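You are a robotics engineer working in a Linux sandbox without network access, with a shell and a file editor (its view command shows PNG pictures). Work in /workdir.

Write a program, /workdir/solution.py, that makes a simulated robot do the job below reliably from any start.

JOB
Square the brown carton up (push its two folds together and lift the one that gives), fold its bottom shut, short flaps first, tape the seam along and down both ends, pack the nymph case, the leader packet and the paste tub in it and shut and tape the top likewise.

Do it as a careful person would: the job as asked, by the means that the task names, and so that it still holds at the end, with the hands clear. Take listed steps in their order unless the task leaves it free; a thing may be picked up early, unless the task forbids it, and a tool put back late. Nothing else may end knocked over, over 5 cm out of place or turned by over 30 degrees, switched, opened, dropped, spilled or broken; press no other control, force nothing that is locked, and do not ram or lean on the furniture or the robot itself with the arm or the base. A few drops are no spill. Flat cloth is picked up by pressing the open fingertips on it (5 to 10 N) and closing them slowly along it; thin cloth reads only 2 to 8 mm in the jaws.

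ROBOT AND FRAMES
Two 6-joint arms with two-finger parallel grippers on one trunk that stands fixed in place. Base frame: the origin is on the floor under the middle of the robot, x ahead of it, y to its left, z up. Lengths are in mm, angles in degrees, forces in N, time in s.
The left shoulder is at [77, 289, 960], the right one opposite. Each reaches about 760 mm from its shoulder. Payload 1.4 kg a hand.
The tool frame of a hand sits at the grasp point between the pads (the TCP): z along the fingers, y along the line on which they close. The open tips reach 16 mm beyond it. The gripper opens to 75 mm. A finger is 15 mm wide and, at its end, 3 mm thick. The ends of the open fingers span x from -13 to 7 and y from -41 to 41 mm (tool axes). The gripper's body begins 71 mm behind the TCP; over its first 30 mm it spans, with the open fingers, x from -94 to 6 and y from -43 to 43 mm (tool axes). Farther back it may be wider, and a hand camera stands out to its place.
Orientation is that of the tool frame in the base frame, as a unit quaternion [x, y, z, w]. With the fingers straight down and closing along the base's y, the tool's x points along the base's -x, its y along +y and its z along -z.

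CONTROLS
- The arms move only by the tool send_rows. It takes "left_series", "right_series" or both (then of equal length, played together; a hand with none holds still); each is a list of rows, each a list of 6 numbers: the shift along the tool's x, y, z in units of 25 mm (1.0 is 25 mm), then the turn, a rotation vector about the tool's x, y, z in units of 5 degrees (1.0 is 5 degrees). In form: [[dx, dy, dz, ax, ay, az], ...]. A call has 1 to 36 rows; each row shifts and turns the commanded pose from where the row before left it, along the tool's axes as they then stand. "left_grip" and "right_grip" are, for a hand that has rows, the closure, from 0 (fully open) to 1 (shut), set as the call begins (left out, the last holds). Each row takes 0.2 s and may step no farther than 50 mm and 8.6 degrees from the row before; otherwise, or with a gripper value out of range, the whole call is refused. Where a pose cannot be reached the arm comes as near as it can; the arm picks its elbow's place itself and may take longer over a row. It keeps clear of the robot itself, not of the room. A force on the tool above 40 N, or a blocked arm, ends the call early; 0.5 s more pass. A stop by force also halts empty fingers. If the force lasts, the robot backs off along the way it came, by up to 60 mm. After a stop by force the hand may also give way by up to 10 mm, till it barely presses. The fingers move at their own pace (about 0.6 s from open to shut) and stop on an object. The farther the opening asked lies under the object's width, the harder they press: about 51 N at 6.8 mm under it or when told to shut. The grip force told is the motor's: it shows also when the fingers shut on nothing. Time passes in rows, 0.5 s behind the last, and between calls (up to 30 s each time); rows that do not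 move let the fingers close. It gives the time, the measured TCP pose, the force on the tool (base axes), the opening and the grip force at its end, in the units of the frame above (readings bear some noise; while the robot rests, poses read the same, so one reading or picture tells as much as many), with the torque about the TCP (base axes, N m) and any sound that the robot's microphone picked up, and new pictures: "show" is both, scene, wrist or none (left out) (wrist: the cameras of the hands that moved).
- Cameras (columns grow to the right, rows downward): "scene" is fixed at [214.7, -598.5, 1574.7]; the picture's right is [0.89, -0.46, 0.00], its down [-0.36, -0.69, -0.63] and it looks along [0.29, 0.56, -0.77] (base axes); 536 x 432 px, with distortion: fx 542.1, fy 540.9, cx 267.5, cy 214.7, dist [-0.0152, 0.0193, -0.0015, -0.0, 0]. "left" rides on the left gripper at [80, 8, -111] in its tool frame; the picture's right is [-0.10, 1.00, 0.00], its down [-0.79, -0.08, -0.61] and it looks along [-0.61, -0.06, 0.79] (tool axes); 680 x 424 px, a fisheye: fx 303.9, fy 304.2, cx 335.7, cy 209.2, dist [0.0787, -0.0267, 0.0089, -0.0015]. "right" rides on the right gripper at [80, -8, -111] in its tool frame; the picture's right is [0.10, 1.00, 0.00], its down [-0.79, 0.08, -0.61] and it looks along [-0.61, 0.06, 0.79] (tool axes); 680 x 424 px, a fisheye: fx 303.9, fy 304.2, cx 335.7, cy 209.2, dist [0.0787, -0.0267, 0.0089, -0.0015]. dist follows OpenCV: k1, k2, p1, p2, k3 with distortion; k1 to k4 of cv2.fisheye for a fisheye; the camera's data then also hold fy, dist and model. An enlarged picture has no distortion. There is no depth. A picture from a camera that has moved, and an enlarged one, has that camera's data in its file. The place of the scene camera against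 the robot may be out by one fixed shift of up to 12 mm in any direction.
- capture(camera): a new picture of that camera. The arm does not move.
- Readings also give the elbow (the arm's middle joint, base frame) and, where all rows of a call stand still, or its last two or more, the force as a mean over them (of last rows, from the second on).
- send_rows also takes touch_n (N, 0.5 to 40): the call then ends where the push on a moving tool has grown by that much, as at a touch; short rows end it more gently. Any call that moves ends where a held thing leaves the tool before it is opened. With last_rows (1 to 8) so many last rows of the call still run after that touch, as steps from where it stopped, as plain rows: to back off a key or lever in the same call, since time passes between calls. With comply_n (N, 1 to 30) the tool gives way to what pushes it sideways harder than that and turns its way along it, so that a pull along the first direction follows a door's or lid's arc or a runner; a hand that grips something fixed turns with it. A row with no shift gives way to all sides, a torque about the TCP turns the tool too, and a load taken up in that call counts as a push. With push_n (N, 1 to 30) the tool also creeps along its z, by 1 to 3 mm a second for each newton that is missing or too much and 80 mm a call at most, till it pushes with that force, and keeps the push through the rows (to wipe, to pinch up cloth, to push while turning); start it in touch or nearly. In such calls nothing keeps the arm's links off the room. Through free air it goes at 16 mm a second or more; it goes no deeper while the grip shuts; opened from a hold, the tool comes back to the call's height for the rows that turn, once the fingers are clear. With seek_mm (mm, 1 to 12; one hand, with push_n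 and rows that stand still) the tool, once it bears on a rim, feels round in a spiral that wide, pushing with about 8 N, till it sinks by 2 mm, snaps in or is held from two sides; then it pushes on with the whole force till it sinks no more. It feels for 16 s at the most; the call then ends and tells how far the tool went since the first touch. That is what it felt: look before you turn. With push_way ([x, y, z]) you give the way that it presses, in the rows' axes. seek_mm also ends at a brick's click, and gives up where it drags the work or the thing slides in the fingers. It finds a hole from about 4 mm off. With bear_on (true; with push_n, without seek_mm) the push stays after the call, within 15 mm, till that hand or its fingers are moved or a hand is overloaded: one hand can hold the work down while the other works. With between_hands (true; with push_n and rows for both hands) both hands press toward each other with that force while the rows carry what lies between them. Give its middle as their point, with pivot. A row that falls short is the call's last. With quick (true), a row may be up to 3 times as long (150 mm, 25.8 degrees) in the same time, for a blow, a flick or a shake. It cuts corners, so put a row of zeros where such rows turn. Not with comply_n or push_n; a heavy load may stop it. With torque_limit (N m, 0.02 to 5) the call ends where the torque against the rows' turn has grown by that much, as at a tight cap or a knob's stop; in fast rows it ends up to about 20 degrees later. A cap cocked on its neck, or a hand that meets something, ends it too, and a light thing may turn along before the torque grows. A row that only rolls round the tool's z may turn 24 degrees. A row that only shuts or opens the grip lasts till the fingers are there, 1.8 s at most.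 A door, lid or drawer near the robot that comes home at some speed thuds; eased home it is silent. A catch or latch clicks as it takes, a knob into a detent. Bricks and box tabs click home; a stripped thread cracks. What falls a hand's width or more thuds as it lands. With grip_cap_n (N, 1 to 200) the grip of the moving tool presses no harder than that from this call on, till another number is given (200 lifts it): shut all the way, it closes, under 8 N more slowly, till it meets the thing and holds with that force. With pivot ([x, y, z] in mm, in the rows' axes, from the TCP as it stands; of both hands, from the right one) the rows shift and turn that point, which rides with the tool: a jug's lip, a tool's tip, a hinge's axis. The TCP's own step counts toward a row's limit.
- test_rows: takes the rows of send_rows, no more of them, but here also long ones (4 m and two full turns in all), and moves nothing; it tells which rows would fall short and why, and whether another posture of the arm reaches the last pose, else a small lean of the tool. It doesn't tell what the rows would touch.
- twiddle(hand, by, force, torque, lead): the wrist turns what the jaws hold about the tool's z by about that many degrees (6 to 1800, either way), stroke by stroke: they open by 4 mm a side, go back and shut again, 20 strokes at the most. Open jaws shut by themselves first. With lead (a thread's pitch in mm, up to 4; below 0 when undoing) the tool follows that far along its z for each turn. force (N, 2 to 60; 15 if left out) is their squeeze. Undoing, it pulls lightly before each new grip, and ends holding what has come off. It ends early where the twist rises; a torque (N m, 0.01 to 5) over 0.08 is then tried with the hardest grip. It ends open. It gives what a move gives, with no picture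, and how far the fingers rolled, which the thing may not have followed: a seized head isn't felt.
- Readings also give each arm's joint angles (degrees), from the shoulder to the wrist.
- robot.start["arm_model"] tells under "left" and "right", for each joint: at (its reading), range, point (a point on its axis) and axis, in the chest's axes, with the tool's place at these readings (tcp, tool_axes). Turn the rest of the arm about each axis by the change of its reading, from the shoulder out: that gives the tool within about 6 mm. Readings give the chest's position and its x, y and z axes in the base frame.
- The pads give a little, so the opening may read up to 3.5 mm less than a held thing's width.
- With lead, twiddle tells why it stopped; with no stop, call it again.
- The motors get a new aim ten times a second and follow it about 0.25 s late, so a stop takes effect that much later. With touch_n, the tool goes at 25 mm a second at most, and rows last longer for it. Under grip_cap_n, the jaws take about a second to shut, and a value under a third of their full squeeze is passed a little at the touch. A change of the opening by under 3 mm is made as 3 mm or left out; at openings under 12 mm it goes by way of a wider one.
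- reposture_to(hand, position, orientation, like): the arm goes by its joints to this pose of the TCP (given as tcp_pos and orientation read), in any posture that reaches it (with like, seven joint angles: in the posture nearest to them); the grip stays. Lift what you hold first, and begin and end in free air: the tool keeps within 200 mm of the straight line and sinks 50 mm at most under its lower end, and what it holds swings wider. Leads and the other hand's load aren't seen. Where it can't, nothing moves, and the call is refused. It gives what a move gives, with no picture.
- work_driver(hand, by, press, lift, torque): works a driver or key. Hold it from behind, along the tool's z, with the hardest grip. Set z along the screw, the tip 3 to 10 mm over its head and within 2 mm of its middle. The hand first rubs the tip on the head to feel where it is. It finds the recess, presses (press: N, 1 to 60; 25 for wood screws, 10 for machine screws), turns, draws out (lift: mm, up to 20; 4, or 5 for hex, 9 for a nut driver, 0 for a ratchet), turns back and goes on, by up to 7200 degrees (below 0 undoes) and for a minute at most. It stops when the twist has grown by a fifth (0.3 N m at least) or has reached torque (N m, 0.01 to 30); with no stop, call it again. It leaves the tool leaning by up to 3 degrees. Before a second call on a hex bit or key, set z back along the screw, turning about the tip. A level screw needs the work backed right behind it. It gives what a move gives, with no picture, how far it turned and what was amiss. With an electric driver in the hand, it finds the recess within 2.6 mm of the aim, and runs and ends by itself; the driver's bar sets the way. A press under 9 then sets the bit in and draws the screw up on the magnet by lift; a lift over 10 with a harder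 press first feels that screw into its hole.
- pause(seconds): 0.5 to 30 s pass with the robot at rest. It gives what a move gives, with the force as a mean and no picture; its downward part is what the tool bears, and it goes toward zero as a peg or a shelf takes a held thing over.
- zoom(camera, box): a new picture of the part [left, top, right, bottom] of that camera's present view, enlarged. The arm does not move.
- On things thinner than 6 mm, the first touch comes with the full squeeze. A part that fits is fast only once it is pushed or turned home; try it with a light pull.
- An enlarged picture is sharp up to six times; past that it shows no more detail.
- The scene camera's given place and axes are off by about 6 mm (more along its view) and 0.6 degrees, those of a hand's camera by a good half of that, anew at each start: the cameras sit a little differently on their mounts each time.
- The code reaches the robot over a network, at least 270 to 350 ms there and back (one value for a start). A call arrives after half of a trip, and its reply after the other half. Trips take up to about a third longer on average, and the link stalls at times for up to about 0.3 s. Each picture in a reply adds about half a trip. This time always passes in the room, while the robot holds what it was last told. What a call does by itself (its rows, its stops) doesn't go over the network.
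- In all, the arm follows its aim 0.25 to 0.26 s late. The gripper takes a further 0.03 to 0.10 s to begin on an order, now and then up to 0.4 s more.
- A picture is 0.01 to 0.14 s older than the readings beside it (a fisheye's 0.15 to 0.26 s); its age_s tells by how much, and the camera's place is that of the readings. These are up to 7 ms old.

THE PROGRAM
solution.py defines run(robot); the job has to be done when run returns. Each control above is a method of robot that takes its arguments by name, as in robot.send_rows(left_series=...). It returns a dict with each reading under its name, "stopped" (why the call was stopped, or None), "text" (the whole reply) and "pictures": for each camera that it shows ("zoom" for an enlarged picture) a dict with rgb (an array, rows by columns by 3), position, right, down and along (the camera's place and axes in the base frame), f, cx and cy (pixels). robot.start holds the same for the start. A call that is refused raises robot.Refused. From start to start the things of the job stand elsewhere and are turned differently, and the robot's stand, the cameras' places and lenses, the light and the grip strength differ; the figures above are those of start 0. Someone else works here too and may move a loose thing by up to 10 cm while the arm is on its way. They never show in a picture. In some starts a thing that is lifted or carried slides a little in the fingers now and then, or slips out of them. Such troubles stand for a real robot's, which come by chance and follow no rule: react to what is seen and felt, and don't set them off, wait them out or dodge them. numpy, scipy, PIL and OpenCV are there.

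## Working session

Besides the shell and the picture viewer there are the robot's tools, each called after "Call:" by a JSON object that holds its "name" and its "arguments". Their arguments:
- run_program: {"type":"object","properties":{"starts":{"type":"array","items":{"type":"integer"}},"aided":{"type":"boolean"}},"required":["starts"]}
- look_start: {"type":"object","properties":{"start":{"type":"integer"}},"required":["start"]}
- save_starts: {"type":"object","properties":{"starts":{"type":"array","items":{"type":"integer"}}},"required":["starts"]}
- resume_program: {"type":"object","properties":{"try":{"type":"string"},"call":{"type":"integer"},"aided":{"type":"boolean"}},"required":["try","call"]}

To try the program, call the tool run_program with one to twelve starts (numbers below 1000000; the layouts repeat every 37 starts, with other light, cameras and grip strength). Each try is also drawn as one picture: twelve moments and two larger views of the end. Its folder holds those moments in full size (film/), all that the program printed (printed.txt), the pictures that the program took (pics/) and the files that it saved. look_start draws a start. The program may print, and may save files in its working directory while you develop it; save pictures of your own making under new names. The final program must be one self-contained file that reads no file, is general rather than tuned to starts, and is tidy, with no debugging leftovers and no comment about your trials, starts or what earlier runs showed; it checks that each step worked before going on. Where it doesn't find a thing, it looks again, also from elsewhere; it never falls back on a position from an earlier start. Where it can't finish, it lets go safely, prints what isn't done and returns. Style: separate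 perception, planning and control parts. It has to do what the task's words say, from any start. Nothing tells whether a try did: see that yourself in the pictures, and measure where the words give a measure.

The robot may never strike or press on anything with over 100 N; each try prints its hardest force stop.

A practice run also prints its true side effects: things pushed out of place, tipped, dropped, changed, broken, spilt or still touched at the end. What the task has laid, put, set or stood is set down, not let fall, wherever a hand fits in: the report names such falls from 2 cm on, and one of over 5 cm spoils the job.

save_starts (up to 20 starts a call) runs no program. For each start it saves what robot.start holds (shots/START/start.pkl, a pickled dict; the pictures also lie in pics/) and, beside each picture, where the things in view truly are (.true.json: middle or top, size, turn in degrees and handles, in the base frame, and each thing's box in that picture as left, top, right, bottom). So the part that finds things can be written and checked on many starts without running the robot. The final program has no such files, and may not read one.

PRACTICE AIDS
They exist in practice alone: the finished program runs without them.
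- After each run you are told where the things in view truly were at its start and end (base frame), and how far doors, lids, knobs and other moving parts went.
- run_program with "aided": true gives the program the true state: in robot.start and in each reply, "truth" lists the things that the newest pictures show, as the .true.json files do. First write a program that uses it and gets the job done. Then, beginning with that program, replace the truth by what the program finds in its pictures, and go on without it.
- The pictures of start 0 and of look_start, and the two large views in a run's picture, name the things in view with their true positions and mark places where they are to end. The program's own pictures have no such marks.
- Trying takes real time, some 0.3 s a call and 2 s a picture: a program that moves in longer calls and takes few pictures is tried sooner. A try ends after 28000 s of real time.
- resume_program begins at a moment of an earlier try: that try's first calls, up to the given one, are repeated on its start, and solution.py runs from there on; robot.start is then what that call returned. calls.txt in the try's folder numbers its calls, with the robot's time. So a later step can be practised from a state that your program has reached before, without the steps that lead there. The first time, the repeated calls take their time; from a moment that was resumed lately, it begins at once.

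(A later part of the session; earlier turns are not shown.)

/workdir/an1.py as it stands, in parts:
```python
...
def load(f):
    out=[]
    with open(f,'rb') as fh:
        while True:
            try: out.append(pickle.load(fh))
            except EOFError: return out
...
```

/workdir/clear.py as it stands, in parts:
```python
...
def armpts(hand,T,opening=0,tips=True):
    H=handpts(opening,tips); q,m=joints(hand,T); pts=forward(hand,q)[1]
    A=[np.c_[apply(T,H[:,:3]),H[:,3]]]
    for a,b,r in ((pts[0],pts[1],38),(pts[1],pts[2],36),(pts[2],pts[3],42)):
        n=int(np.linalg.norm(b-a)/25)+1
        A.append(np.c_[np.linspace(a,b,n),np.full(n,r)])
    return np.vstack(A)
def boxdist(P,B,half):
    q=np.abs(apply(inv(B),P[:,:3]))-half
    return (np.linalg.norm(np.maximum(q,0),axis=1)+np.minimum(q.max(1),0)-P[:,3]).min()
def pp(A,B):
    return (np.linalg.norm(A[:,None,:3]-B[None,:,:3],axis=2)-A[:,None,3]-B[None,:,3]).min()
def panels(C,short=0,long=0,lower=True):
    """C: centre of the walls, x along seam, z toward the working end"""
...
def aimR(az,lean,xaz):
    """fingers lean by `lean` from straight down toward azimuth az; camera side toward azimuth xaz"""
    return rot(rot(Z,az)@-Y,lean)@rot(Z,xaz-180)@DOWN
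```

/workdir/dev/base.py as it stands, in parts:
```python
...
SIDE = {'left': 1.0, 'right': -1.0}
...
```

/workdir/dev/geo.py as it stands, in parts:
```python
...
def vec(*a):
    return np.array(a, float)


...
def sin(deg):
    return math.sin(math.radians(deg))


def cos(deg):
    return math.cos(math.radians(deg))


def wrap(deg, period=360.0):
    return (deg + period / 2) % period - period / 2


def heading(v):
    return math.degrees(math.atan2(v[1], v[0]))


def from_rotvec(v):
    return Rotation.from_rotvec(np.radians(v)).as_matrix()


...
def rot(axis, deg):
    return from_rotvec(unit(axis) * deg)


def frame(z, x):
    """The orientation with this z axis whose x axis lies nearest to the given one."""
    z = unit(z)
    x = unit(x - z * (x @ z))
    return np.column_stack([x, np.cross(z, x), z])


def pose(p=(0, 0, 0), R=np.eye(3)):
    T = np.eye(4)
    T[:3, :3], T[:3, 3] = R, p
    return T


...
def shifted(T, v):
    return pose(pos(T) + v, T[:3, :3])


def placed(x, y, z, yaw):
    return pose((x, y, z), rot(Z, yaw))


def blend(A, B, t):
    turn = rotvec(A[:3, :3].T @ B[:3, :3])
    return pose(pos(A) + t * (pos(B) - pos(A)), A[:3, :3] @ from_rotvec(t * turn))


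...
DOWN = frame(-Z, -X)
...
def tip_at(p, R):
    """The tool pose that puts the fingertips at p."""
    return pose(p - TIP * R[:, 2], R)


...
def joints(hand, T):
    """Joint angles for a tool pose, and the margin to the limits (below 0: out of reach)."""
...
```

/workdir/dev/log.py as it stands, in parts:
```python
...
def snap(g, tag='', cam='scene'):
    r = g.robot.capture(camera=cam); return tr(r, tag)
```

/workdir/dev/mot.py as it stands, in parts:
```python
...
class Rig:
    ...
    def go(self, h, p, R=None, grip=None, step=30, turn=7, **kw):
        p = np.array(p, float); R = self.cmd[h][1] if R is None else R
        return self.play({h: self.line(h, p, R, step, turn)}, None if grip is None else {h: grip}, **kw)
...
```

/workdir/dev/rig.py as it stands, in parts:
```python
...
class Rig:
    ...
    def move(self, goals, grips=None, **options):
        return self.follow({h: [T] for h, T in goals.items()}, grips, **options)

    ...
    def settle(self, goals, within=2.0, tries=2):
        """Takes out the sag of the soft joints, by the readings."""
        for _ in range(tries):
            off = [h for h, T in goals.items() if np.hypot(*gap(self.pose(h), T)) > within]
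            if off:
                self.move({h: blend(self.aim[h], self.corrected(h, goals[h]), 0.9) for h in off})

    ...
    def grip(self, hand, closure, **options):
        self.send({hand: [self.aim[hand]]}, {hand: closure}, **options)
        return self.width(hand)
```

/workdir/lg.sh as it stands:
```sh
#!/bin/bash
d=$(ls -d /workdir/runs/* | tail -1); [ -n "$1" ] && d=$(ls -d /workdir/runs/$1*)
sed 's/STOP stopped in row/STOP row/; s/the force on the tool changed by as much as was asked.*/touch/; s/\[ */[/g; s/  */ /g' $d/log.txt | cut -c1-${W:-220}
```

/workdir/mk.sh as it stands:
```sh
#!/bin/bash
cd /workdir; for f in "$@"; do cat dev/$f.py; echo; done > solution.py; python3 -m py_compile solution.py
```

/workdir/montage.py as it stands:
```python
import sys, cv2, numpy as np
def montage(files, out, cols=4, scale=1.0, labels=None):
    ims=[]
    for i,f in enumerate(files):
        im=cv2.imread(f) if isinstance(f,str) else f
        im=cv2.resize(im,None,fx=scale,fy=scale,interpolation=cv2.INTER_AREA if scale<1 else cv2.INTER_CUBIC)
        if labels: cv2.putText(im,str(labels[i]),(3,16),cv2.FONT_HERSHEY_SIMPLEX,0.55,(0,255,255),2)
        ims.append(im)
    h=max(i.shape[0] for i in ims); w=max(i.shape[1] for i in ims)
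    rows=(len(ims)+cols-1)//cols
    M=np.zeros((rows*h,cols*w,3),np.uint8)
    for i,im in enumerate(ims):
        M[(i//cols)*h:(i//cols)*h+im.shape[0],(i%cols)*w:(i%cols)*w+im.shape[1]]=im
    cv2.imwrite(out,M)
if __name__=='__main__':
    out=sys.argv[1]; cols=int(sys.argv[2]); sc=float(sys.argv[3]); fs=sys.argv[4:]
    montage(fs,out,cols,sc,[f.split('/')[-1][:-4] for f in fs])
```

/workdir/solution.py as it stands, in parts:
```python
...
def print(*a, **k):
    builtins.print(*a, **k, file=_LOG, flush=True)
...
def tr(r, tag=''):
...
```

```bash
cd /workdir; cat > k3.py <<'EOF'
from clear import *
def fold_tip(kind,s,th,r=50,off=0):
    if kind=='short': h=vec(s*98,off,42); n=vec(-s,0,0)
    else: h=vec(off,s*68,46); n=vec(0,-s,0)
    d=cos(th)*Z+sin(th)*n; o=sin(th)*Z-cos(th)*n
    return h+r*d+5*o
def score(hand,kind,s,Rl,off,spots,phi,ths):
    m=99;c=99;PP=[]
    for (x,y,z) in spots:
        C=placed(x,y,z,phi)
        for th in ths:
            T=C@tip_at(fold_tip(kind,s,th,off=off),Rl); m=min(m,joints(hand,T)[1])
    if m<5: return None
    C=placed(*spots[0],phi)
    for th in ths:
        T=C@tip_at(fold_tip(kind,s,th,off=off),Rl); P=armpts(hand,T,tips=False); PP.append(P)
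        B=panels(C,short=th if kind=='short' else 85,long=0 if kind=='short' else th)
        c=min(c,min(boxdist(P,*b) for k,b in B.items() if k!=kind+str(s)), boxdist(P,*B[kind+str(s)])+8 if th>80 else 99)
    return m,c,PP
if __name__=='__main__':
 phi=float(sys.argv[1])
 spots=[(x,50,z) for x in (400,470) for z in (846,780)]
 for kind in ('short','long'):
  cand={}
  for hand,s in (('right',-1),('left',1)):
    res=[]
    ths=(-5,45,90,128) if kind=='short' else (-5,45,90)
    for off in (-30,0,30) if kind=='short' else (-50,0):
      for az in range(0,360,30):
        for lean in (15,30,45):
            for xaz in range(0,360,45):
                r=score(hand,kind,s,aimR(az,lean,xaz),off,spots,phi,ths)
                if r and r[1]>2: res.append((min(r[0],r[1]*1.5),r[0],r[1],off,az,lean,xaz,r[2]))
    res.sort(key=lambda r:-r[0]); cand[hand]=res[:25]; print(hand,kind,len(res))
    for r in res[:5]: print('  m%.0f c%.0f off%d az%d lean%d xaz%d'%r[1:7])
  out=[]
  for a in cand['right']:
    for b in cand['left']:
        d=min(pp(A,B) for A,B in zip(a[7],b[7])); out.append((min(a[0],b[0],d),d,a[1:7],b[1:7]))
  out.sort(key=lambda r:-r[0])
  for o in out[:6]: print(kind,'d%.0f'%o[1],'R m%.0f c%.0f off%d az%d lean%d xaz%d'%o[2],'| L m%.0f c%.0f off%d az%d lean%d xaz%d'%o[3])
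EOF
time python3 k3.py 40; python3 k3.py 60
```

```text
right short 28
  m48 c17 off0 az0 lean30 xaz180
  m42 c16 off-30 az330 lean30 xaz180
  m42 c16 off30 az30 lean30 xaz180
  m20 c23 off0 az0 lean15 xaz180
  m19 c10 off30 az330 lean15 xaz90
left short 8
  m26 c16 off-30 az330 lean30 xaz180
  m10 c7 off30 az300 lean15 xaz90
  m10 c4 off0 az0 lean30 xaz0
  m6 c3 off-30 az330 lean30 xaz0
  m6 c3 off-30 az330 lean15 xaz0
short d19 R m19 c10 off30 az330 lean15 xaz90 | L m10 c7 off30 az300 lean15 xaz90
short d19 R m25 c10 off-30 az30 lean15 xaz270 | L m10 c7 off30 az300 lean15 xaz90
short d10 R m13 c7 off30 az300 lean15 xaz90 | L m10 c7 off30 az300 lean15 xaz90
short d9 R m13 c7 off-30 az60 lean15 xaz270 | L m10 c7 off30 az300 lean15 xaz90
short d7 R m48 c5 off-30 az330 lean45 xaz180 | L m10 c7 off30 az300 lean15 xaz90
short d15 R m38 c5 off0 az0 lean45 xaz180 | L m10 c7 off30 az300 lean15 xaz90
right long 89
  m42 c26 off-50 az0 lean30 xaz180
  m40 c26 off-50 az330 lean30 xaz135
  m44 c25 off-50 az0 lean30 xaz135
  m46 c25 off-50 az0 lean30 xaz225
  m38 c24 off-50 az330 lean30 xaz180
left long 161
  m46 c30 off0 az270 lean30 xaz135
  m46 c30 off0 az270 lean30 xaz90
  m44 c30 off0 az270 lean30 xaz45
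  m48 c27 off0 az300 lean30 xaz135
  m41 c26 off0 az300 lean30 xaz180
long d42 R m44 c25 off-50 az0 lean30 xaz135 | L m46 c30 off0 az270 lean30 xaz135
long d35 R m40 c26 off-50 az330 lean30 xaz135 | L m34 c24 off0 az270 lean45 xaz135
long d58 R m44 c25 off-50 az0 lean30 xaz135 | L m34 c24 off0 az270 lean45 xaz135
long d50 R m44 c25 off-50 az0 lean30 xaz135 | L m44 c22 off0 az270 lean30 xaz180
long d43 R m47 c21 off-50 az0 lean45 xaz180 | L m34 c24 off0 az270 lean45 xaz135
long d32 R m47 c21 off-50 az0 lean45 xaz180 | L m44 c22 off0 az270 lean30 xaz180
right short 24
  m44 c17 off0 az0 lean30 xaz180
  m47 c16 off-30 az330 lean30 xaz180
  m30 c16 off30 az30 lean30 xaz180
  m17 c23 off0 az0 lean15 xaz180
  m27 c10 off30 az330 lean15 xaz90
left short 23
  m26 c16 off-30 az330 lean30 xaz180
  m20 c17 off-30 az270 lean15 xaz0
  m19 c12 off-30 az300 lean15 xaz0
  m13 c9 off-30 az300 lean15 xaz180
  m15 c9 off0 az330 lean15 xaz0
short d14 R m44 c17 off0 az0 lean30 xaz180 | L m11 c7 off30 az240 lean15 xaz90
short d12 R m47 c16 off-30 az330 lean30 xaz180 | L m11 c7 off30 az240 lean15 xaz90
short d43 R m27 c10 off30 az330 lean15 xaz90 | L m11 c7 off30 az240 lean15 xaz90
short d19 R m27 c10 off30 az330 lean15 xaz90 | L m18 c7 off30 az300 lean15 xaz90
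short d33 R m20 c7 off30 az300 lean15 xaz90 | L m11 c7 off30 az240 lean15 xaz90
short d10 R m20 c7 off30 az300 lean15 xaz90 | L m18 c7 off30 az300 lean15 xaz90
right long 62
  m38 c26 off-50 az330 lean30 xaz135
  m38 c25 off-50 az0 lean30 xaz225
  m39 c24 off-50 az330 lean30 xaz180
  m34 c24 off-50 az300 lean30 xaz90
  m43 c23 off-50 az330 lean30 xaz90
left long 147
  m47 c30 off0 az270 lean30 xaz45
  m48 c30 off0 az270 lean30 xaz90
  m44 c30 off0 az270 lean30 xaz135
  m43 c27 off0 az300 lean30 xaz135
  m46 c27 off0 az240 lean30 xaz45
long d36 R m38 c26 off-50 az330 lean30 xaz135 | L m45 c24 off0 az240 lean30 xaz135
long d34 R m43 c23 off-50 az330 lean30 xaz90 | L m43 c24 off0 az240 lean30 xaz90
long d44 R m43 c23 off-50 az330 lean30 xaz90 | L m45 c24 off0 az240 lean30 xaz135
long d53 R m34 c25 off-50 az0 lean30 xaz90 | L m44 c30 off0 az270 lean30 xaz135
long d46 R m34 c25 off-50 az0 lean30 xaz90 | L m43 c24 off0 az240 lean30 xaz90
long d65 R m34 c25 off-50 az0 lean30 xaz90 | L m45 c24 off0 az240 lean30 xaz135
real	0m15.481s
user	0m13.349s
sys	0m2.290s
```

```bash
cd /workdir; cat > k4.py <<'EOF'
from clear import *
from scipy.optimize import minimize
rng=np.random.default_rng(0)
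WAY=[(-18,95,0),(-15,58,0),(15,55,22),(42,35,55),(42,3,90),(42,-36,133)]
def poses(s,par):
    off,lx,ly,xaz=par
    R=from_rotvec(vec(-ly,-lx,0)*vec(-1,1,1))@rot(Z,xaz-180)@DOWN
    return [(tip_at(vec(s*(98-d),off,42+z),R),th) for d,z,th in WAY]
def ev(x,phi,spots,v=False):
    m={};c={};PP={}
    for hand,s,par in (('right',-1,x[:4]),('left',1,x[4:])):
        ps=poses(s,par)
        m[hand]=min(joints(hand,placed(*sp,phi)@T)[1] for sp in spots for T,_ in ps)
        C=placed(*spots[0],phi); cc=99; PP[hand]=[]
        for T,th in ps[3:]:
            P=armpts(hand,C@T,tips=False); PP[hand].append(P); B=panels(C,short=th)
            cc=min(cc,min(boxdist(P,*b) for k,b in B.items() if k!='short'+str(s)))
        c[hand]=cc
    d=min(pp(A,B) for A,B in zip(PP['left'],PP['right']))
    if v: print('m',m,'c',c,'d',d)
    return -min(min(m.values())*1.5,min(c.values())*1.5,d*0.7)
if __name__=='__main__':
  for phi,y in ((45,50),(55,50),(45,100)):
    for xs in ((370,),(455,)):
        spots=[(x,y,z) for x in xs for z in (846,780)]
        best=None
        for x0 in ([30,15,-8,90,30,7,-13,90],[0,20,0,180,-20,0,-20,180],[0,10,0,180,30,0,-15,90]):
            x=np.array(x0,float); f=ev(x,phi,spots)
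            for it in range(250):
                xn=x+rng.normal(size=8)*vec(6,4,4,10,6,4,4,10)*(rng.random(8)<.4); fn=ev(xn,phi,spots)
                if fn<=f: x,f=xn,fn
            if best is None or f<best[0]: best=(f,x)
        print(phi,y,xs,round(-best[0]),best[1].round())
EOF
time python3 k4.py
```

```text
45 50 (370,) 13 [43. 12.  0. 90. 30.  3. -9. 88.]
45 50 (455,) 7 [ 42.  17.  -0.  90.  28.  13. -13.  86.]
55 50 (370,) 13 [37. 13. -1. 92. 39. 12. -4. 88.]
55 50 (455,) 9 [ 34.   9.  -9.  91.  26.   6. -14.  91.]
45 100 (370,) 13 [47.  8.  0. 94. 30.  2. -7. 87.]
45 100 (455,) 9 [ 34.  23.  -3.  92.  28.   8. -13.  91.]
real	1m26.332s
user	1m13.364s
sys	0m12.988s
```

```bash
cd /workdir; cat > dev/x.py <<'EOF'
def lying_frame(T):
    c=T['c']; yaw=c['yaw']+180; w=T.get('c left wall',{'now':87})['now']
    l=rot(Z,yaw)@X; a=np.cross(l,Z)
    return pose(vec(*c['centre'])+68*Z+l*70*cos(w)*-1,np.column_stack([l,-Z,-a]))
def run(robot):
    g=Rig(robot)
    g.move({'left':shifted(g.aim['left'],vec(0,20,130)),'right':shifted(g.aim['right'],vec(0,-10,60))})
    g.move({'left':pose((300,400,1000),DOWN),'right':pose((300,-150,1000),DOWN)})
    T=snap(g); L=lying_frame(T); log(L)
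    # pinch in carton frame
    G=pose((-30,-68,84),frame(vec(1,0,-1),vec(-1,0,-1)))
    hinge=pose((0,-68,46))
    bent=lambda b: hinge@pose(R=rot(X,b))@inv(hinge)
    G0=pose(pos(G),rot(X,20)@G[:3,:3])
    back=pose((0,0,-70))
    log([joints('right',L@A) for A in (G0@back,G0)])
    g.go('right',shifted(L@G0@back,vec(0,0,60)),L@G0@back,grip=0.2)
    g.go('right',L@G0,step=20); g.settle({'right':L@G0}); 
    g.go('right',L@bent(20)@G,grip=1,step=5,show='both'); tr(g.last)
    C=placed(420,60,846,45)
    up=shifted(L,vec(0,0,60))
    path=[blend(up,shifted(C,vec(0,0,25)),t)@bent(20-20*t)@G for t in np.linspace(0,1,8)]
    log([round(joints('right',A)[1]) for A in path])
    g.go('right',*path,step=20,turn=5,show='both'); tr(g.last)
    g.go('right',C@G,step=8); g.settle({'right':C@G}); snap(g)
    g.grip('right',0.5); g.go('right',g.aim['right']@pose((0,0,-70)),show='both'); T=tr(g.last)
    log([ (k,t.get('pivot'),t['centre']) for k,t in T.items() if k.startswith('c')])
EOF
./mk.sh geo log rig x
```

```text
(no output)
```

Call:
{"name": "resume_program", "arguments": {"try": "012_start20", "call": 43, "aided": true}}

```text
start 20: the program crashed; ended at 130 s after 14 calls; force stops 0; side effects: none; picture: runs/014_start20/film.png
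truly, at the start (base frame, mm): brown carton middle [435.0, 180.0, 732.0], turned -90.0 degrees; nymph case middle [571.0, -183.0, 743.0], turned -118.0 degrees; brown carton inside top [395.0, 180.0, 803.0], turned -90.0 degrees; leader packet middle [448.0, -245.0, 744.0], turned -86.0 degrees; paste tub middle [355.0, -228.0, 746.0], turned 38.0 degrees; spool nut middle [460.0, -555.0, 775.0], turned -90.0 degrees; reel spool middle [460.0, -555.0, 759.0], turned -130.0 degrees; reel frame middle [466.0, -555.0, 754.0], turned -90.0 degrees; scrap tray middle [460.0, -355.0, 741.0], turned -87.0 degrees; brown carton front bottom flap middle [354.0, 180.0, 732.0], turned to 0.0 degrees (shut 90.0, open 0.0); brown carton left bottom flap middle [358.0, 210.0, 738.0], turned to 0.0 degrees (shut 90.0, open 0.0); brown carton back bottom flap middle [354.0, 40.0, 741.0], turned to 0.0 degrees (shut 90.0, open 0.0); brown carton right bottom flap middle [358.0, 10.0, 734.0], turned to -0.0 degrees (shut 90.0, open 0.0); brown carton left wall middle [435.0, 210.0, 738.0], turned to 2.0 degrees (shut 90.0, open 0.0); brown carton back wall middle [435.0, 40.0, 741.0], turned to 178.0 degrees (shut 90.0, open 0.0); brown carton right wall middle [435.0, 10.0, 734.0], turned to 2.0 degrees (shut 90.0, open 0.0)
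truly, at the end (base frame, mm): brown carton middle [395.0, 129.0, 846.0], turned -137.0 degrees; nymph case middle [571.0, -183.0, 743.0], turned -118.0 degrees; brown carton inside top [444.0, 77.0, 886.0], turned -137.0 degrees; leader packet middle [448.0, -245.0, 744.0], turned -86.0 degrees; paste tub middle [355.0, -228.0, 746.0], turned 38.0 degrees; brown carton right bottom flap middle [358.0, -2.0, 924.0], turned to -0.0 degrees (shut 90.0, open 0.0); brown carton back bottom flap middle [471.0, 5.0, 928.0], turned to -3.2 degrees (shut 90.0, open 0.0); brown carton right wall middle [358.0, -2.0, 846.0], turned to 78.0 degrees (shut 90.0, open 0.0); brown carton back wall middle [470.0, 6.0, 846.0], turned to 102.0 degrees (shut 90.0, open 0.0); brown carton front bottom flap middle [395.0, 128.0, 928.0], turned to 1.2 degrees (shut 90.0, open 0.0); brown carton left bottom flap middle [507.0, 137.0, 924.0], turned to 0.0 degrees (shut 90.0, open 0.0); brown carton right top flap middle [358.0, -2.0, 769.0], turned to -0.0 degrees (shut 90.0, open 0.0); brown carton back top flap middle [470.0, 6.0, 765.0], turned to -0.8 degrees (shut 90.0, open 0.0); brown carton left wall middle [507.0, 137.0, 846.0], turned to 78.0 degrees (shut 90.0, open 0.0); brown carton left top flap middle [506.0, 137.0, 769.0], turned to 1.3 degrees (shut 90.0, open 0.0); red tape gun middle [454.0, 415.0, 759.0], turned 0.0 degrees
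truly, parts that move: brown carton front bottom flap turns from 90 (shut) to 0 (open) degrees: 0 at the start, 0 to 1.2 on the way, 1.2 at the end; brown carton left bottom flap turns from 90 (shut) to 0 (open) degrees: 0 at the start, 0 to 0 on the way, 0 at the end; brown carton back bottom flap turns from 90 (shut) to 0 (open) degrees: 0 at the start, -17.3 to 1.7 on the way, -3.2 at the end; brown carton right bottom flap turns from 90 (shut) to 0 (open) degrees: -0 at the start, -0 to -0 on the way, -0 at the end; brown carton left wall turns from 90 (shut) to 0 (open) degrees: 2 at the start, 2 to 87.2 on the way, 78 at the end; brown carton back wall turns from 90 (shut) to 0 (open) degrees: 178 at the start, 92.8 to 178 on the way, 102 at the end; brown carton right wall turns from 90 (shut) to 0 (open) degrees: 2 at the start, 2 to 87.2 on the way, 78 at the end; brown carton left top flap turns from 90 (shut) to 0 (open) degrees: 1.3 at the start, 1.3 to 1.3 on the way, 1.3 at the end
Traceback (most recent call last):
  File "solution.py", line 315, in run
    log([ (k,t.get('pivot'),t['centre']) for k,t in T.items() if k.startswith('c')])
                            ~^^^^^^^^^^
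KeyError: 'centre'
```

```bash
cd /workdir; W=900 ./lg.sh
```

```text
#1 t105 l 440,278,873 d4,-2,-4 r0,-1,1 F1,0,-1 w0 m22 r 429,-96,938 d3,0,-2 r0,-1,0 F0,0,0 w0 m19 
#2 t107 l 303,397,1000 d3,-3,0 r0,-1,1 F2,0,0 w0 m8 r 302,-149,999 d2,1,-1 r1,-1,1 F3,1,1 w0 m7 
 T walls 87/87/93 | b l/r/f/b 0/-0/1/0 | t l/r/f/b 1/-0/-/-1 | c=417,133,732 y-95 t0 | gun=454,415,759 y0 t0
[[0.1 -0. -1. 416.7]
 [1. -0. 0.1 129.6]
 [0. -1. -0. 800. ]
 [0. 0. 0. 1. ]]
[(array([75.8, 27.3, 146.8, -67.3, 122.8, -66.3]), np.float64(20.652925476459927)), (array([69.6, 37.6, 132.1, -63.9, 117. , -68.3]), np.float64(24.083409901294942))]
#3 t112 r 279,57,880 d-1,-5,-5 r-1,0,0 F0,0,1 w60 m21 
#4 t114 r 332,106,875 d1,-1,7 r2,-1,0 F-1,-1,1 w60 m24 
#5 t115 r 330,109,870 d1,1,8 r2,-1,0 F-2,-1,2 w60 m26 
#6 t116 r 331,108,867 d2,1,7 r2,-1,0 F0,1,1 w60 m26 
#7 t118 r 338,106,894 d5,0,13 r0,-4,0 F1,0,-1 w3 m27 
 T walls 86/86/94 | b l/r/f/b 0/-0/1/-17 | t l/r/f/b 1/-0/-/-1 | c=417,136,732 y-93 t0 | gun=454,415,759 y0 t0
[40, 47, 51, 56, 61, 66, 71, 69]
#8 t124 r 450,-12,959 d4,-2,4 r0,-2,0 F-2,-2,-2 w2 m69 
 T walls 77/77/103 | b l/r/f/b 0/-0/1/-6 | t l/r/f/b 1/-0/-/-1 | c=403,126,868 y-137 t85 | gun=454,415,759 y0 t0
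#9 t126 r 446,-12,933 d0,-3,3 r-1,0,0 F0,0,1 w2 m72 
#10 t127 r 446,-11,929 d-1,-4,2 r0,0,0 F-1,-1,1 w2 m72 
 T walls 78/78/102 | b l/r/f/b 0/-0/1/-3 | t l/r/f/b 1/-0/-/-1 | c=393,129,847 y-137 t89
#11 t129 r 447,-10,929 d0,-3,2 r0,0,0 F-2,-2,0 w37 m72 
#12 t130 r 419,-40,982 d7,2,5 r1,-2,0 F2,1,0 w37 m67 
 T walls 78/78/102 | b l/r/f/b 0/-0/1/-3 | t l/r/f/b 1/-0/-/-1 | c=395,129,846 y-137 t90 | gun=454,415,759 y0 t0
```

```bash
cd /workdir; ls runs/014_start20/pics; tail -3 runs/014_start20/calls.txt | cut -c1-150; python3 montage.py view/m.png 3 0.9 runs/014_start20/pics/*.png
```

```text
057_scene.json
057_scene.png
060_scene.json
060_scene.png
066_right.json
066_right.png
066_scene.json
066_scene.png
067_right.json
067_right.png
067_scene.json
067_scene.png
070_scene.json
070_scene.png
072_right.json
072_right.png
072_scene.json
072_scene.png
55 127.0 s capture
56 128.8 s send_rows
57 130.0 s send_rows
```

View /workdir/view/m.png

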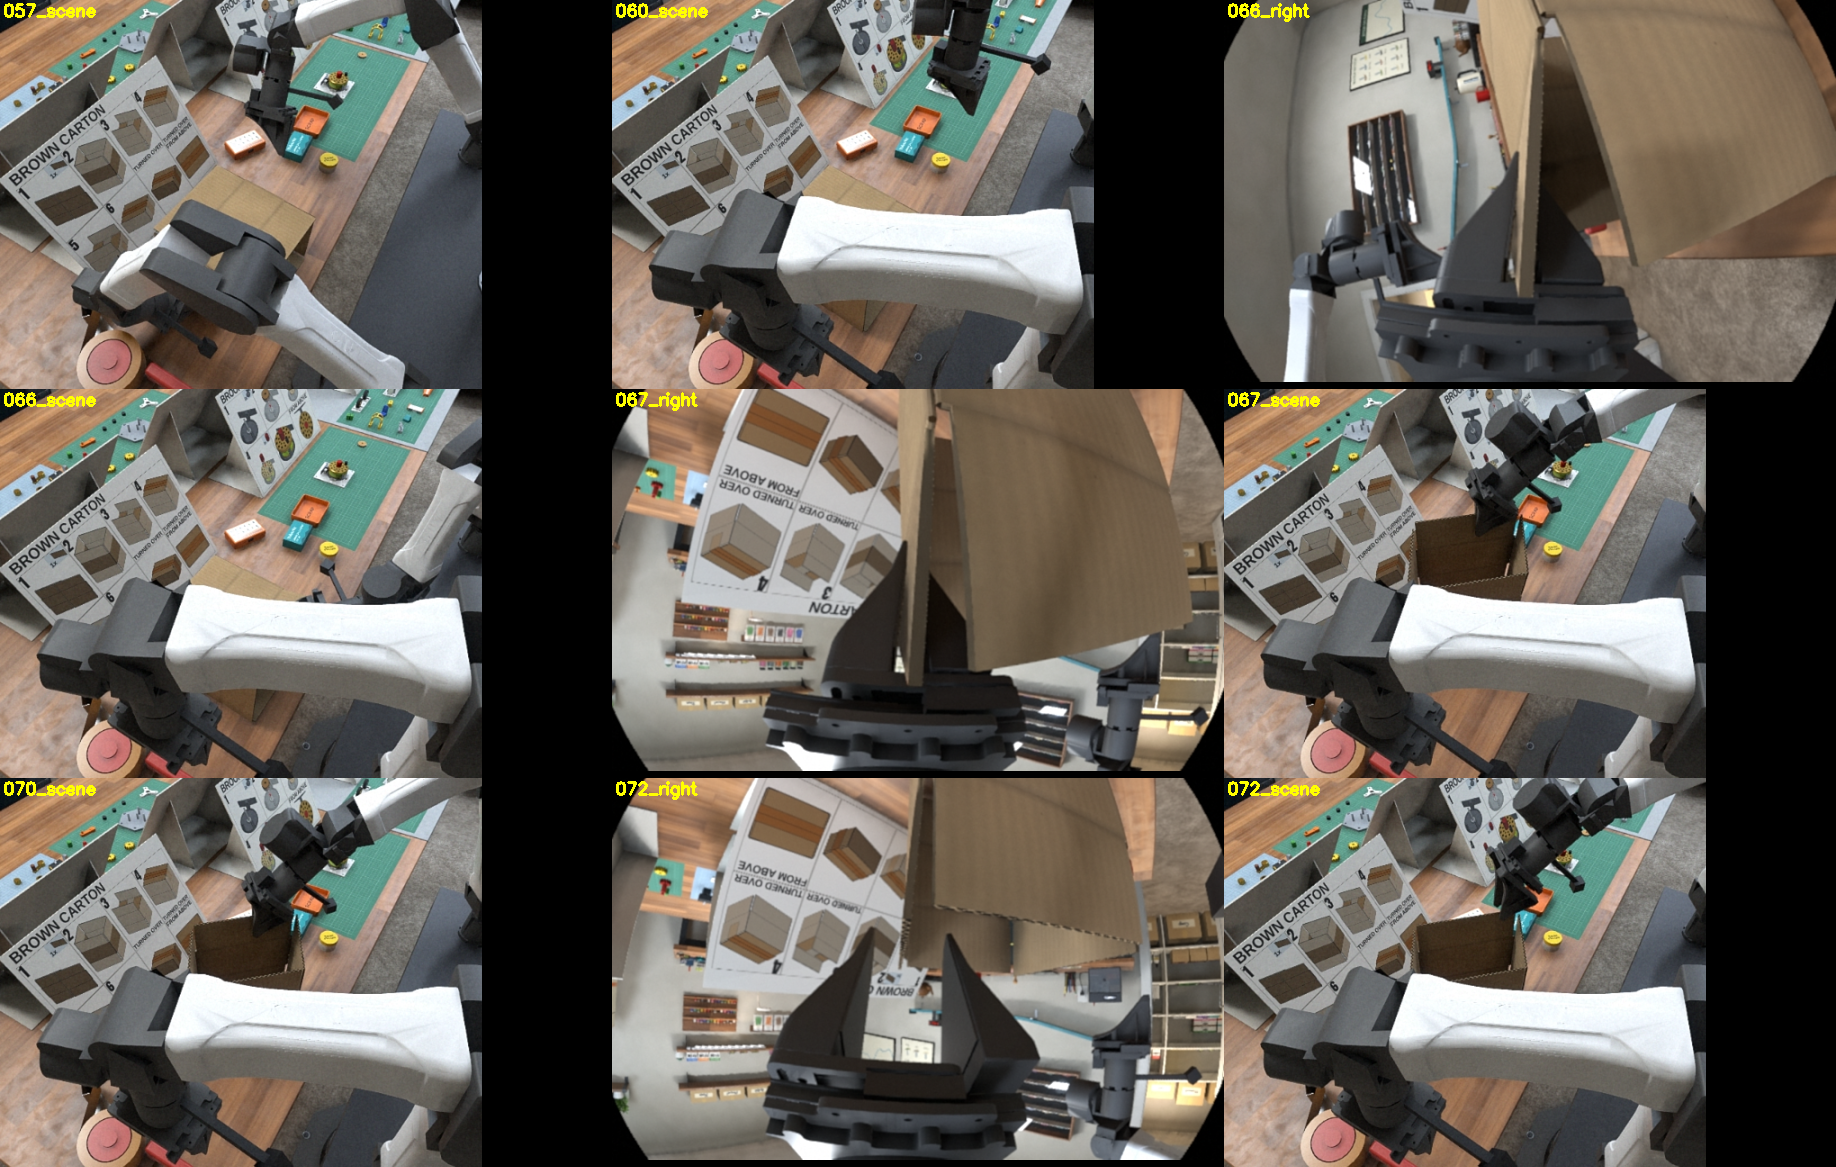

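```bash
cd /workdir; cat > dev/x.py <<'EOF'
def aimR(az,lean,xaz):
    return rot(rot(Z,az)@-Y,lean)@rot(Z,xaz-180)@DOWN
def leanR(lx,ly,xaz): return from_rotvec(vec(ly,-lx,0))@rot(Z,xaz-180)@DOWN
def standing(T,z=846):
    for a,b in (('c left wall','c right wall'),('c','c back wall')):
        if a in T and b in T:
            c=(vec(*T[a]['centre'])+vec(*T[b]['centre']))/2
            yaw=heading(vec(*T[a]['centre'])-vec(*T[b]['centre']))-(90 if a=='c' else 0)
            return placed(c[0],c[1],z,wrap(yaw-45,180)+45)
def run(robot):
    g=Rig(robot)
    C=placed(432.5,67.5,846,43)
    RS={'right':leanR(15,0,90),'left':leanR(8,-12,88)}; off={'right':38,'left':28}
    def short(h,d,z): return C@tip_at(vec(SIDE[h]*(98-d),off[h],42+z),RS[h])
    g.move({h:short(h,-25,100) for h in HANDS},{'left':1,'right':1})
    g.move({h:short(h,-22,55) for h in HANDS},step=15); g.settle({h:short(h,-22,55) for h in HANDS}); snap(g)
    for d,z in [(15,55),(42,35),(42,3),(42,-20),(42,-36)]:
        g.move({h:short(h,d,z) for h in HANDS},step=8); snap(g,(d,z))
    g.move({h:short(h,42,-44) for h in HANDS},step=8); snap(g)
    g.move({h:short(h,42,100) for h in HANDS},step=15); T=snap(g)
    g.move({'left':pose((300,330,1000),DOWN),'right':pose((300,-150,1000),DOWN)}); T=snap(g); log(standing(T))
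EOF
./mk.sh geo log rig x
```

```text
(no output)
```

Call:
{"name": "resume_program", "arguments": {"try": "014_start20", "call": 57, "aided": true}}

```text
start 20: the program ran to its end; ended at 156 s after 21 calls; force stops 0; side effects: none; picture: runs/015_start20/film.png
truly, at the start (base frame, mm): brown carton middle [435.0, 180.0, 732.0], turned -90.0 degrees; nymph case middle [571.0, -183.0, 743.0], turned -118.0 degrees; brown carton inside top [395.0, 180.0, 803.0], turned -90.0 degrees; leader packet middle [448.0, -245.0, 744.0], turned -86.0 degrees; paste tub middle [355.0, -228.0, 746.0], turned 38.0 degrees; spool nut middle [460.0, -555.0, 775.0], turned -90.0 degrees; reel spool middle [460.0, -555.0, 759.0], turned -130.0 degrees; reel frame middle [466.0, -555.0, 754.0], turned -90.0 degrees; scrap tray middle [460.0, -355.0, 741.0], turned -87.0 degrees; brown carton front bottom flap middle [354.0, 180.0, 732.0], turned to 0.0 degrees (shut 90.0, open 0.0); brown carton left bottom flap middle [358.0, 210.0, 738.0], turned to 0.0 degrees (shut 90.0, open 0.0); brown carton back bottom flap middle [354.0, 40.0, 741.0], turned to 0.0 degrees (shut 90.0, open 0.0); brown carton right bottom flap middle [358.0, 10.0, 734.0], turned to -0.0 degrees (shut 90.0, open 0.0); brown carton left wall middle [435.0, 210.0, 738.0], turned to 2.0 degrees (shut 90.0, open 0.0); brown carton back wall middle [435.0, 40.0, 741.0], turned to 178.0 degrees (shut 90.0, open 0.0); brown carton right wall middle [435.0, 10.0, 734.0], turned to 2.0 degrees (shut 90.0, open 0.0)
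truly, at the end (base frame, mm): brown carton middle [439.0, 185.0, 855.0], turned 148.0 degrees; nymph case middle [571.0, -183.0, 743.0], turned -118.0 degrees; leader packet middle [448.0, -245.0, 744.0], turned -86.0 degrees; paste tub middle [355.0, -228.0, 746.0], turned 38.0 degrees; brown carton right top flap middle [361.0, 324.0, 795.0], turned to -0.8 degrees (shut 90.0, open 0.0); brown carton right wall middle [321.0, 257.0, 794.0], turned to 58.8 degrees (shut 90.0, open 0.0); brown carton front top flap middle [481.0, 255.0, 855.0], turned to 1.2 degrees (shut 90.0, open 0.0); brown carton right bottom flap middle [280.0, 192.0, 795.0], turned to -0.8 degrees (shut 90.0, open 0.0); brown carton front bottom flap middle [396.0, 116.0, 855.0], turned to 1.1 degrees (shut 90.0, open 0.0); brown carton back top flap middle [420.0, 292.0, 732.0], turned to 0.7 degrees (shut 90.0, open 0.0); brown carton back wall middle [377.0, 223.0, 732.0], turned to 121.2 degrees (shut 90.0, open 0.0); red tape gun middle [454.0, 415.0, 759.0], turned 0.0 degrees; brown carton back bottom flap middle [335.0, 154.0, 734.0], turned to 4.3 degrees (shut 90.0, open 0.0); brown carton left top flap middle [535.0, 217.0, 793.0], turned to 0.8 degrees (shut 90.0, open 0.0); brown carton left wall middle [494.0, 151.0, 792.0], turned to 58.8 degrees (shut 90.0, open 0.0); brown carton left bottom flap middle [454.0, 85.0, 792.0], turned to 0.1 degrees (shut 90.0, open 0.0)
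truly, parts that move: brown carton front bottom flap turns from 90 (shut) to 0 (open) degrees: 0 at the start, 0 to 1.2 on the way, 1.1 at the end; brown carton left bottom flap turns from 90 (shut) to 0 (open) degrees: 0 at the start, 0 to 0.1 on the way, 0.1 at the end; brown carton back bottom flap turns from 90 (shut) to 0 (open) degrees: 0 at the start, -17.3 to 18.8 on the way, 4.3 at the end; brown carton right bottom flap turns from 90 (shut) to 0 (open) degrees: -0 at the start, -9.1 to -0 on the way, -0.8 at the end; brown carton left wall turns from 90 (shut) to 0 (open) degrees: 2 at the start, 2 to 87.2 on the way, 58.8 at the end; brown carton back wall turns from 90 (shut) to 0 (open) degrees: 178 at the start, 92.8 to 178 on the way, 121.2 at the end; brown carton right wall turns from 90 (shut) to 0 (open) degrees: 2 at the start, 2 to 87.2 on the way, 58.8 at the end; brown carton left top flap turns from 90 (shut) to 0 (open) degrees: 1.3 at the start, 0.8 to 5.3 on the way, 0.8 at the end
```

```bash
cd /workdir; W=300 ./lg.sh
```

```text
#1 t134 l 499,170,1002 d0,-3,-1 r-1,-1,0 F-3,2,-2 w0 m5 r 320,9,1007 d6,0,3 r0,-3,1 F-1,-2,0 w2 m22 
#2 t135 l 491,171,954 d-7,1,-5 r0,1,0 F4,-2,1 w0 m19 r 310,12,964 d-6,1,5 r1,1,1 F-2,-1,5 w3 m27 
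#3 t136 l 498,170,960 d-5,0,-3 r0,1,0 F-1,0,-1 w0 m19 r 313,13,959 d-8,4,5 r2,1,1 F-4,-3,4 w4 m26 
#4 t137 r 314,13,958 d-10,6,5 r3,2,2 F-4,-2,3 w4 m26 
 T walls 72/72/108 | b l/r/f/b 0/-1/1/13 | t l/r/f/b 4/-0/1/5 | c=488,101,894 y150 t127 | gun=454,415,759 y0 t0
#5 t140 l 470,147,956 d0,2,-3 r1,0,-1 F4,0,1 w0 m21 r 336,35,961 d-6,-1,2 r1,0,1 F-3,-3,2 w4 m27 
 T (15, 55) walls 69/69/111 | b l/r/f/b 0/-2/1/12 | t l/r/f/b 4/-0/1/4 | c=514,122,886 y150 t126 | gun=454,415,759 y0 t0
#6 t142 l 459,129,938 d8,2,0 r1,-2,-1 F6,-2,1 w0 m27 r 346,50,938 d-17,-4,0 r0,3,2 F-5,-4,2 w4 m27 
 T (42, 35) walls 54/54/126 | b l/r/f/b 0/-8/1/19 | t l/r/f/b 5/-0/-0/4 | c=526,124,843 y156 t129 | gun=454,415,759 y0 t0
#7 t144 l 449,131,909 d-1,4,3 r1,-1,-1 F0,0,4 w0 m34 r 346,51,908 d-16,-3,1 r0,3,2 F-3,-2,4 w4 m27 
 T (42, 3) walls 47/47/133 | b l/r/f/b 0/-9/1/16 | t l/r/f/b 5/-1/-2/4 | c=533,134,817 y165 t132 | gun=454,415,759 y0 t0
#8 t146 l 448,130,884 d-3,3,1 r1,0,-1 F1,1,1 w0 m39 r 351,49,883 d-12,-5,-1 r0,2,1 F0,-1,2 w0 m27 stopped in row 3 (right hand): the held thing left the tool; the commanded pose is now the 
 T (42, -20) walls 59/59/121 | b l/r/f/b 0/-1/1/4 | t l/r/f/b 1/-1/1/1 | c=439,185,855 y148 t180 | gun=454,415,759 y0 t0
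#9 t148 l 445,131,871 d-5,4,4 r1,0,-1 F0,1,1 w0 m42 r 349,48,869 d-14,-7,1 r-1,2,1 F0,-1,1 w0 m27 
 T (42, -36) walls 58/58/122 | b l/r/f/b 0/-1/1/4 | t l/r/f/b 1/-1/1/1 | c=440,185,855 y148 t180 | gun=454,415,759 y0 t0
#10 t149 l 453,127,865 d2,0,5 r0,-1,-1 F1,1,3 w0 m44 r 349,48,860 d-14,-6,1 r-1,2,1 F0,0,2 w0 m27 
 T walls 54/54/126 | b l/r/f/b 0/-1/1/4 | t l/r/f/b 1/-1/1/1 | c=447,180,849 y148 t180 | gun=454,415,759 y0 t0
#11 t152 l 449,127,1004 d-1,0,1 r1,-1,-1 F-3,3,-2 w0 m11 r 355,52,1004 d-7,-3,0 r0,1,1 F-3,-2,-1 w0 m16 
 T walls 59/59/121 | b l/r/f/b 0/-1/1/4 | t l/r/f/b 1/-1/1/1 | c=439,185,855 y148 t180
#12 t155 l 302,334,1003 d2,4,3 r2,0,-1 F3,0,1 w0 m8 r 296,-152,1001 d-4,-2,1 r0,2,-1 F1,1,1 w0 m7 
 T walls 59/59/121 | b l/r/f/b 0/-1/1/4 | t l/r/f/b 1/-1/1/1 | c=439,185,855 y148 t180 | gun=454,415,759 y0 t0
[[0.9 0.5 0. 407.5]
 [-0.5 0.9 0. 204. ]
 [0. 0. 1. 846. ]
 [0. 0. 0. 1. ]]
```

```bash
cd /workdir; python3 - <<'EOF'
import pickle
f=open('runs/015_start20/hist.pkl','rb')
while True:
    try: h=pickle.load(f)
    except EOFError: break
    if h['r']['stopped']: print(h['r']['text'][:900])
EOF
sed -i "s/    C=placed(432.5,67.5,846,43)/    C=placed(432.5,67.5,846,43); g.go('right',g.aim['right']@pose((0,0,-60)))/" dev/x.py; ./mk.sh geo log rig x
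```

```text
clock: 145.9
left_tcp_pos: [447.5, 129.7, 884.3]
left_orientation: [0.418, 0.9, 0.031, 0.12]
left_force: [0.6, 1.0, 0.9]
left_moment: [0.05, 0.0, -0.03]
left_gripper_width: 0.0
left_grip_force: 42.7
left_joint angles: [27.7, 32.0, 0.0, 85.1, 49.3, 94.2, -22.6]
left_elbow: [202.0, 226.1, 1184.0]
right_tcp_pos: [351.0, 48.9, 882.8]
right_orientation: [0.387, 0.914, 0.112, 0.04]
right_force: [0.1, -0.7, 1.6]
right_moment: [0.0, 0.02, 0.04]
right_gripper_width: 0.0
right_grip_force: 42.7
right_joint angles: [44.4, 30.4, 0.0, 89.8, 46.2, 89.4, 90.4]
right_elbow: [170.0, -193.0, 1188.0]
left joints allow a turn about the tool's z of: [10.0, -140.0]
right joints allow a turn about the tool's z of: [20.0, -10.0]
chest position: [0.2, -0.1, 960.1]
chest axes: [[1.0, 0.0, 0.0], [0.0, 1.0, 0.0], [0.0, 0.0, 1.0]]
stops so far: 1, the hardest at 50 N
stopped in row 3 (right hand): the held thing left
```

Call:
{"name": "resume_program", "arguments": {"try": "014_start20", "call": 57, "aided": true}}

```text
start 20: the program ran to its end; ended at 157 s after 22 calls; force stops 1, the hardest at 45 N; side effects: none; picture: runs/016_start20/film.png
truly, at the start (base frame, mm): brown carton middle [435.0, 180.0, 732.0], turned -90.0 degrees; nymph case middle [571.0, -183.0, 743.0], turned -118.0 degrees; brown carton inside top [395.0, 180.0, 803.0], turned -90.0 degrees; leader packet middle [448.0, -245.0, 744.0], turned -86.0 degrees; paste tub middle [355.0, -228.0, 746.0], turned 38.0 degrees; spool nut middle [460.0, -555.0, 775.0], turned -90.0 degrees; reel spool middle [460.0, -555.0, 759.0], turned -130.0 degrees; reel frame middle [466.0, -555.0, 754.0], turned -90.0 degrees; scrap tray middle [460.0, -355.0, 741.0], turned -87.0 degrees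; brown carton front bottom flap middle [354.0, 180.0, 732.0], turned to 0.0 degrees (shut 90.0, open 0.0); brown carton left bottom flap middle [358.0, 210.0, 738.0], turned to 0.0 degrees (shut 90.0, open 0.0); brown carton back bottom flap middle [354.0, 40.0, 741.0], turned to 0.0 degrees (shut 90.0, open 0.0); brown carton right bottom flap middle [358.0, 10.0, 734.0], turned to -0.0 degrees (shut 90.0, open 0.0); brown carton left wall middle [435.0, 210.0, 738.0], turned to 2.0 degrees (shut 90.0, open 0.0); brown carton back wall middle [435.0, 40.0, 741.0], turned to 178.0 degrees (shut 90.0, open 0.0); brown carton right wall middle [435.0, 10.0, 734.0], turned to 2.0 degrees (shut 90.0, open 0.0)
truly, at the end (base frame, mm): brown carton middle [376.0, 131.0, 846.0], turned -132.0 degrees; nymph case middle [571.0, -183.0, 743.0], turned -118.0 degrees; brown carton inside top [429.0, 84.0, 886.0], turned -132.0 degrees; leader packet middle [448.0, -245.0, 744.0], turned -86.0 degrees; paste tub middle [355.0, -228.0, 746.0], turned 38.0 degrees; brown carton right bottom flap middle [362.0, 8.0, 923.0], turned to 14.0 degrees (shut 90.0, open 0.0); brown carton front bottom flap middle [375.0, 132.0, 928.0], turned to -1.4 degrees (shut 90.0, open 0.0); brown carton right wall middle [356.0, 2.0, 846.0], turned to 83.4 degrees (shut 90.0, open 0.0); brown carton left bottom flap middle [480.0, 143.0, 920.0], turned to 27.3 degrees (shut 90.0, open 0.0); brown carton back bottom flap middle [473.0, 23.0, 928.0], turned to -4.1 degrees (shut 90.0, open 0.0); brown carton right top flap middle [356.0, 2.0, 769.0], turned to -0.1 degrees (shut 90.0, open 0.0); red tape gun middle [454.0, 415.0, 759.0], turned 0.0 degrees; brown carton left wall middle [492.0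, 153.0, 846.0], turned to 83.4 degrees (shut 90.0, open 0.0); brown carton back wall middle [472.0, 24.0, 846.0], turned to 96.6 degrees (shut 90.0, open 0.0); brown carton front top flap middle [379.0, 129.0, 765.0], turned to 6.4 degrees (shut 90.0, open 0.0); brown carton left top flap middle [492.0, 153.0, 769.0], turned to 1.0 degrees (shut 90.0, open 0.0)
truly, parts that move: brown carton front bottom flap turns from 90 (shut) to 0 (open) degrees: 0 at the start, -6.7 to 1.2 on the way, -1.4 at the end; brown carton left bottom flap turns from 90 (shut) to 0 (open) degrees: 0 at the start, 0 to 52.9 on the way, 27.3 at the end; brown carton back bottom flap turns from 90 (shut) to 0 (open) degrees: 0 at the start, -4.1 to 0 on the way, -4.1 at the end; brown carton right bottom flap turns from 90 (shut) to 0 (open) degrees: -0 at the start, -0 to 29.3 on the way, 14 at the end; brown carton left wall turns from 90 (shut) to 0 (open) degrees: 2 at the start, 2 to 84.8 on the way, 83.4 at the end; brown carton back wall turns from 90 (shut) to 0 (open) degrees: 178 at the start, 95.2 to 178 on the way, 96.6 at the end; brown carton right wall turns from 90 (shut) to 0 (open) degrees: 2 at the start, 2 to 84.8 on the way, 83.4 at the end; brown carton right top flap turns from 90 (shut) to 0 (open) degrees: -0 at the start, -0.1 to -0 on the way, -0.1 at the end
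```

```bash
cd /workdir; W=300 ./lg.sh
```

```text
#1 t132 r 388,-72,1024 d0,-1,2 r0,0,0 F2,0,1 w37 m59 
#2 t135 l 499,170,1002 d-1,-2,-1 r-1,0,0 F-3,0,-1 w0 m5 r 310,4,1002 d-3,-4,-1 r-1,0,2 F-1,-2,-1 w0 m22 
#3 t136 l 492,174,956 d-5,3,-3 r1,1,0 F4,-1,3 w0 m19 r 307,3,958 d-9,-8,0 r-2,1,1 F-1,0,2 w0 m27 
#4 t137 l 498,171,960 d-4,3,-1 r1,1,0 F-3,1,0 w0 m19 r 314,10,956 d-10,-8,-3 r-1,1,1 F-2,-2,-1 w0 m26 
#5 t138 r 318,12,959 d-7,-6,-2 r-1,1,1 F-2,-2,-1 w0 m26 
 T walls 78/78/102 | b l/r/f/b 1/-0/1/-3 | t l/r/f/b 1/-0/1/-1 | c=395,128,846 y-137 t90
#6 t141 l 475,152,957 d4,6,-1 r2,-1,-1 F2,4,0 w0 m21 r 329,25,956 d-13,-11,-3 r-2,2,1 F-4,-3,0 w0 m27 
 T (15, 55) walls 80/80/100 | b l/r/f/b 14/9/0/-3 | t l/r/f/b 1/-0/1/-0 | c=387,120,847 y-137 t90
#7 t143 l 459,139,942 d9,12,3 r3,-3,-1 F5,2,6 w0 m27 r 336,36,935 d-26,-18,-4 r-3,5,1 F-6,-6,5 w0 m27 
 T (42, 35) walls 80/80/100 | b l/r/f/b 36/29/-4/-3 | t l/r/f/b 1/-0/1/0 | c=387,119,846 y-137 t90
#8 t145 l 467,138,918 d17,11,11 r4,-6,-1 F4,3,14 w0 m34 r 325,30,905 d-37,-25,-2 r-5,8,2 F-5,-5,13 w0 m27 
 T (42, 3) walls 82/82/98 | b l/r/f/b 53/23/-7/-4 | t l/r/f/b 1/-0/-0/1 | c=388,118,846 y-137 t90
#9 t147 l 478,146,903 d27,19,20 r6,-9,0 F2,6,19 w0 m39 r 319,33,896 d-44,-21,13 r-2,9,3 F-8,-10,35 w0 m27 
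 T (42, -20) walls 82/82/98 | b l/r/f/b 53/24/-7/-4 | t l/r/f/b 1/-0/4/-4 | c=384,123,846 y-137 t90
#10 t149 l 484,151,902 d34,24,20 r8,-11,0 F1,3,-1 w0 m39 r 313,39,903 d-50,-15,20 r0,11,3 F-2,-3,12 w0 m27 stopped in row 2 (right hand): the force on the tool passed its limit at 45 N (the reading 
 T (42, -36) walls 84/84/96 | b l/r/f/b 42/24/-2/-4 | t l/r/f/b 1/-0/10/-1 | c=378,128,846 y-137 t90
#11 t151 l 486,160,889 d35,33,29 r10,-11,0 F0,3,8 w0 m44 r 303,46,893 d-60,-8,33 r3,13,4 F-1,-5,30 w0 m27 
 T walls 85/85/95 | b l/r/f/b 46/26/-2/-4 | t l/r/f/b 1/-0/19/-7 | c=370,137,842 y-137 t89
#12 t154 l 468,138,983 d18,11,-20 r7,-9,-1 F1,0,-2 w0 m11 r 334,40,985 d-29,-14,-19 r-1,10,3 F-4,-3,-1 w0 m16 
 T walls 83/83/97 | b l/r/f/b 27/14/-1/-4 | t l/r/f/b 1/-0/6/-1 | c=376,131,846 y-132 t90
#13 t156 l 317,344,981 d17,14,-19 r8,-9,-1 F2,0,0 w0 m8 r 283,-158,995 d-17,-8,-5 r-1,9,0 F3,1,1 w0 m7 
 T walls 83/83/97 | b l/r/f/b 27/14/-1/-4 | t l/r/f/b 1/-0/6/- | c=376,131,846 y-132 t90 | gun=454,415,759 y0 t0
[[0.7 -0.7 0. 424. ]
 [0.7 0.7 0. 77.5]
 [0. 0. 1. 846. ]
 [0. 0. 0. 1. ]]
```

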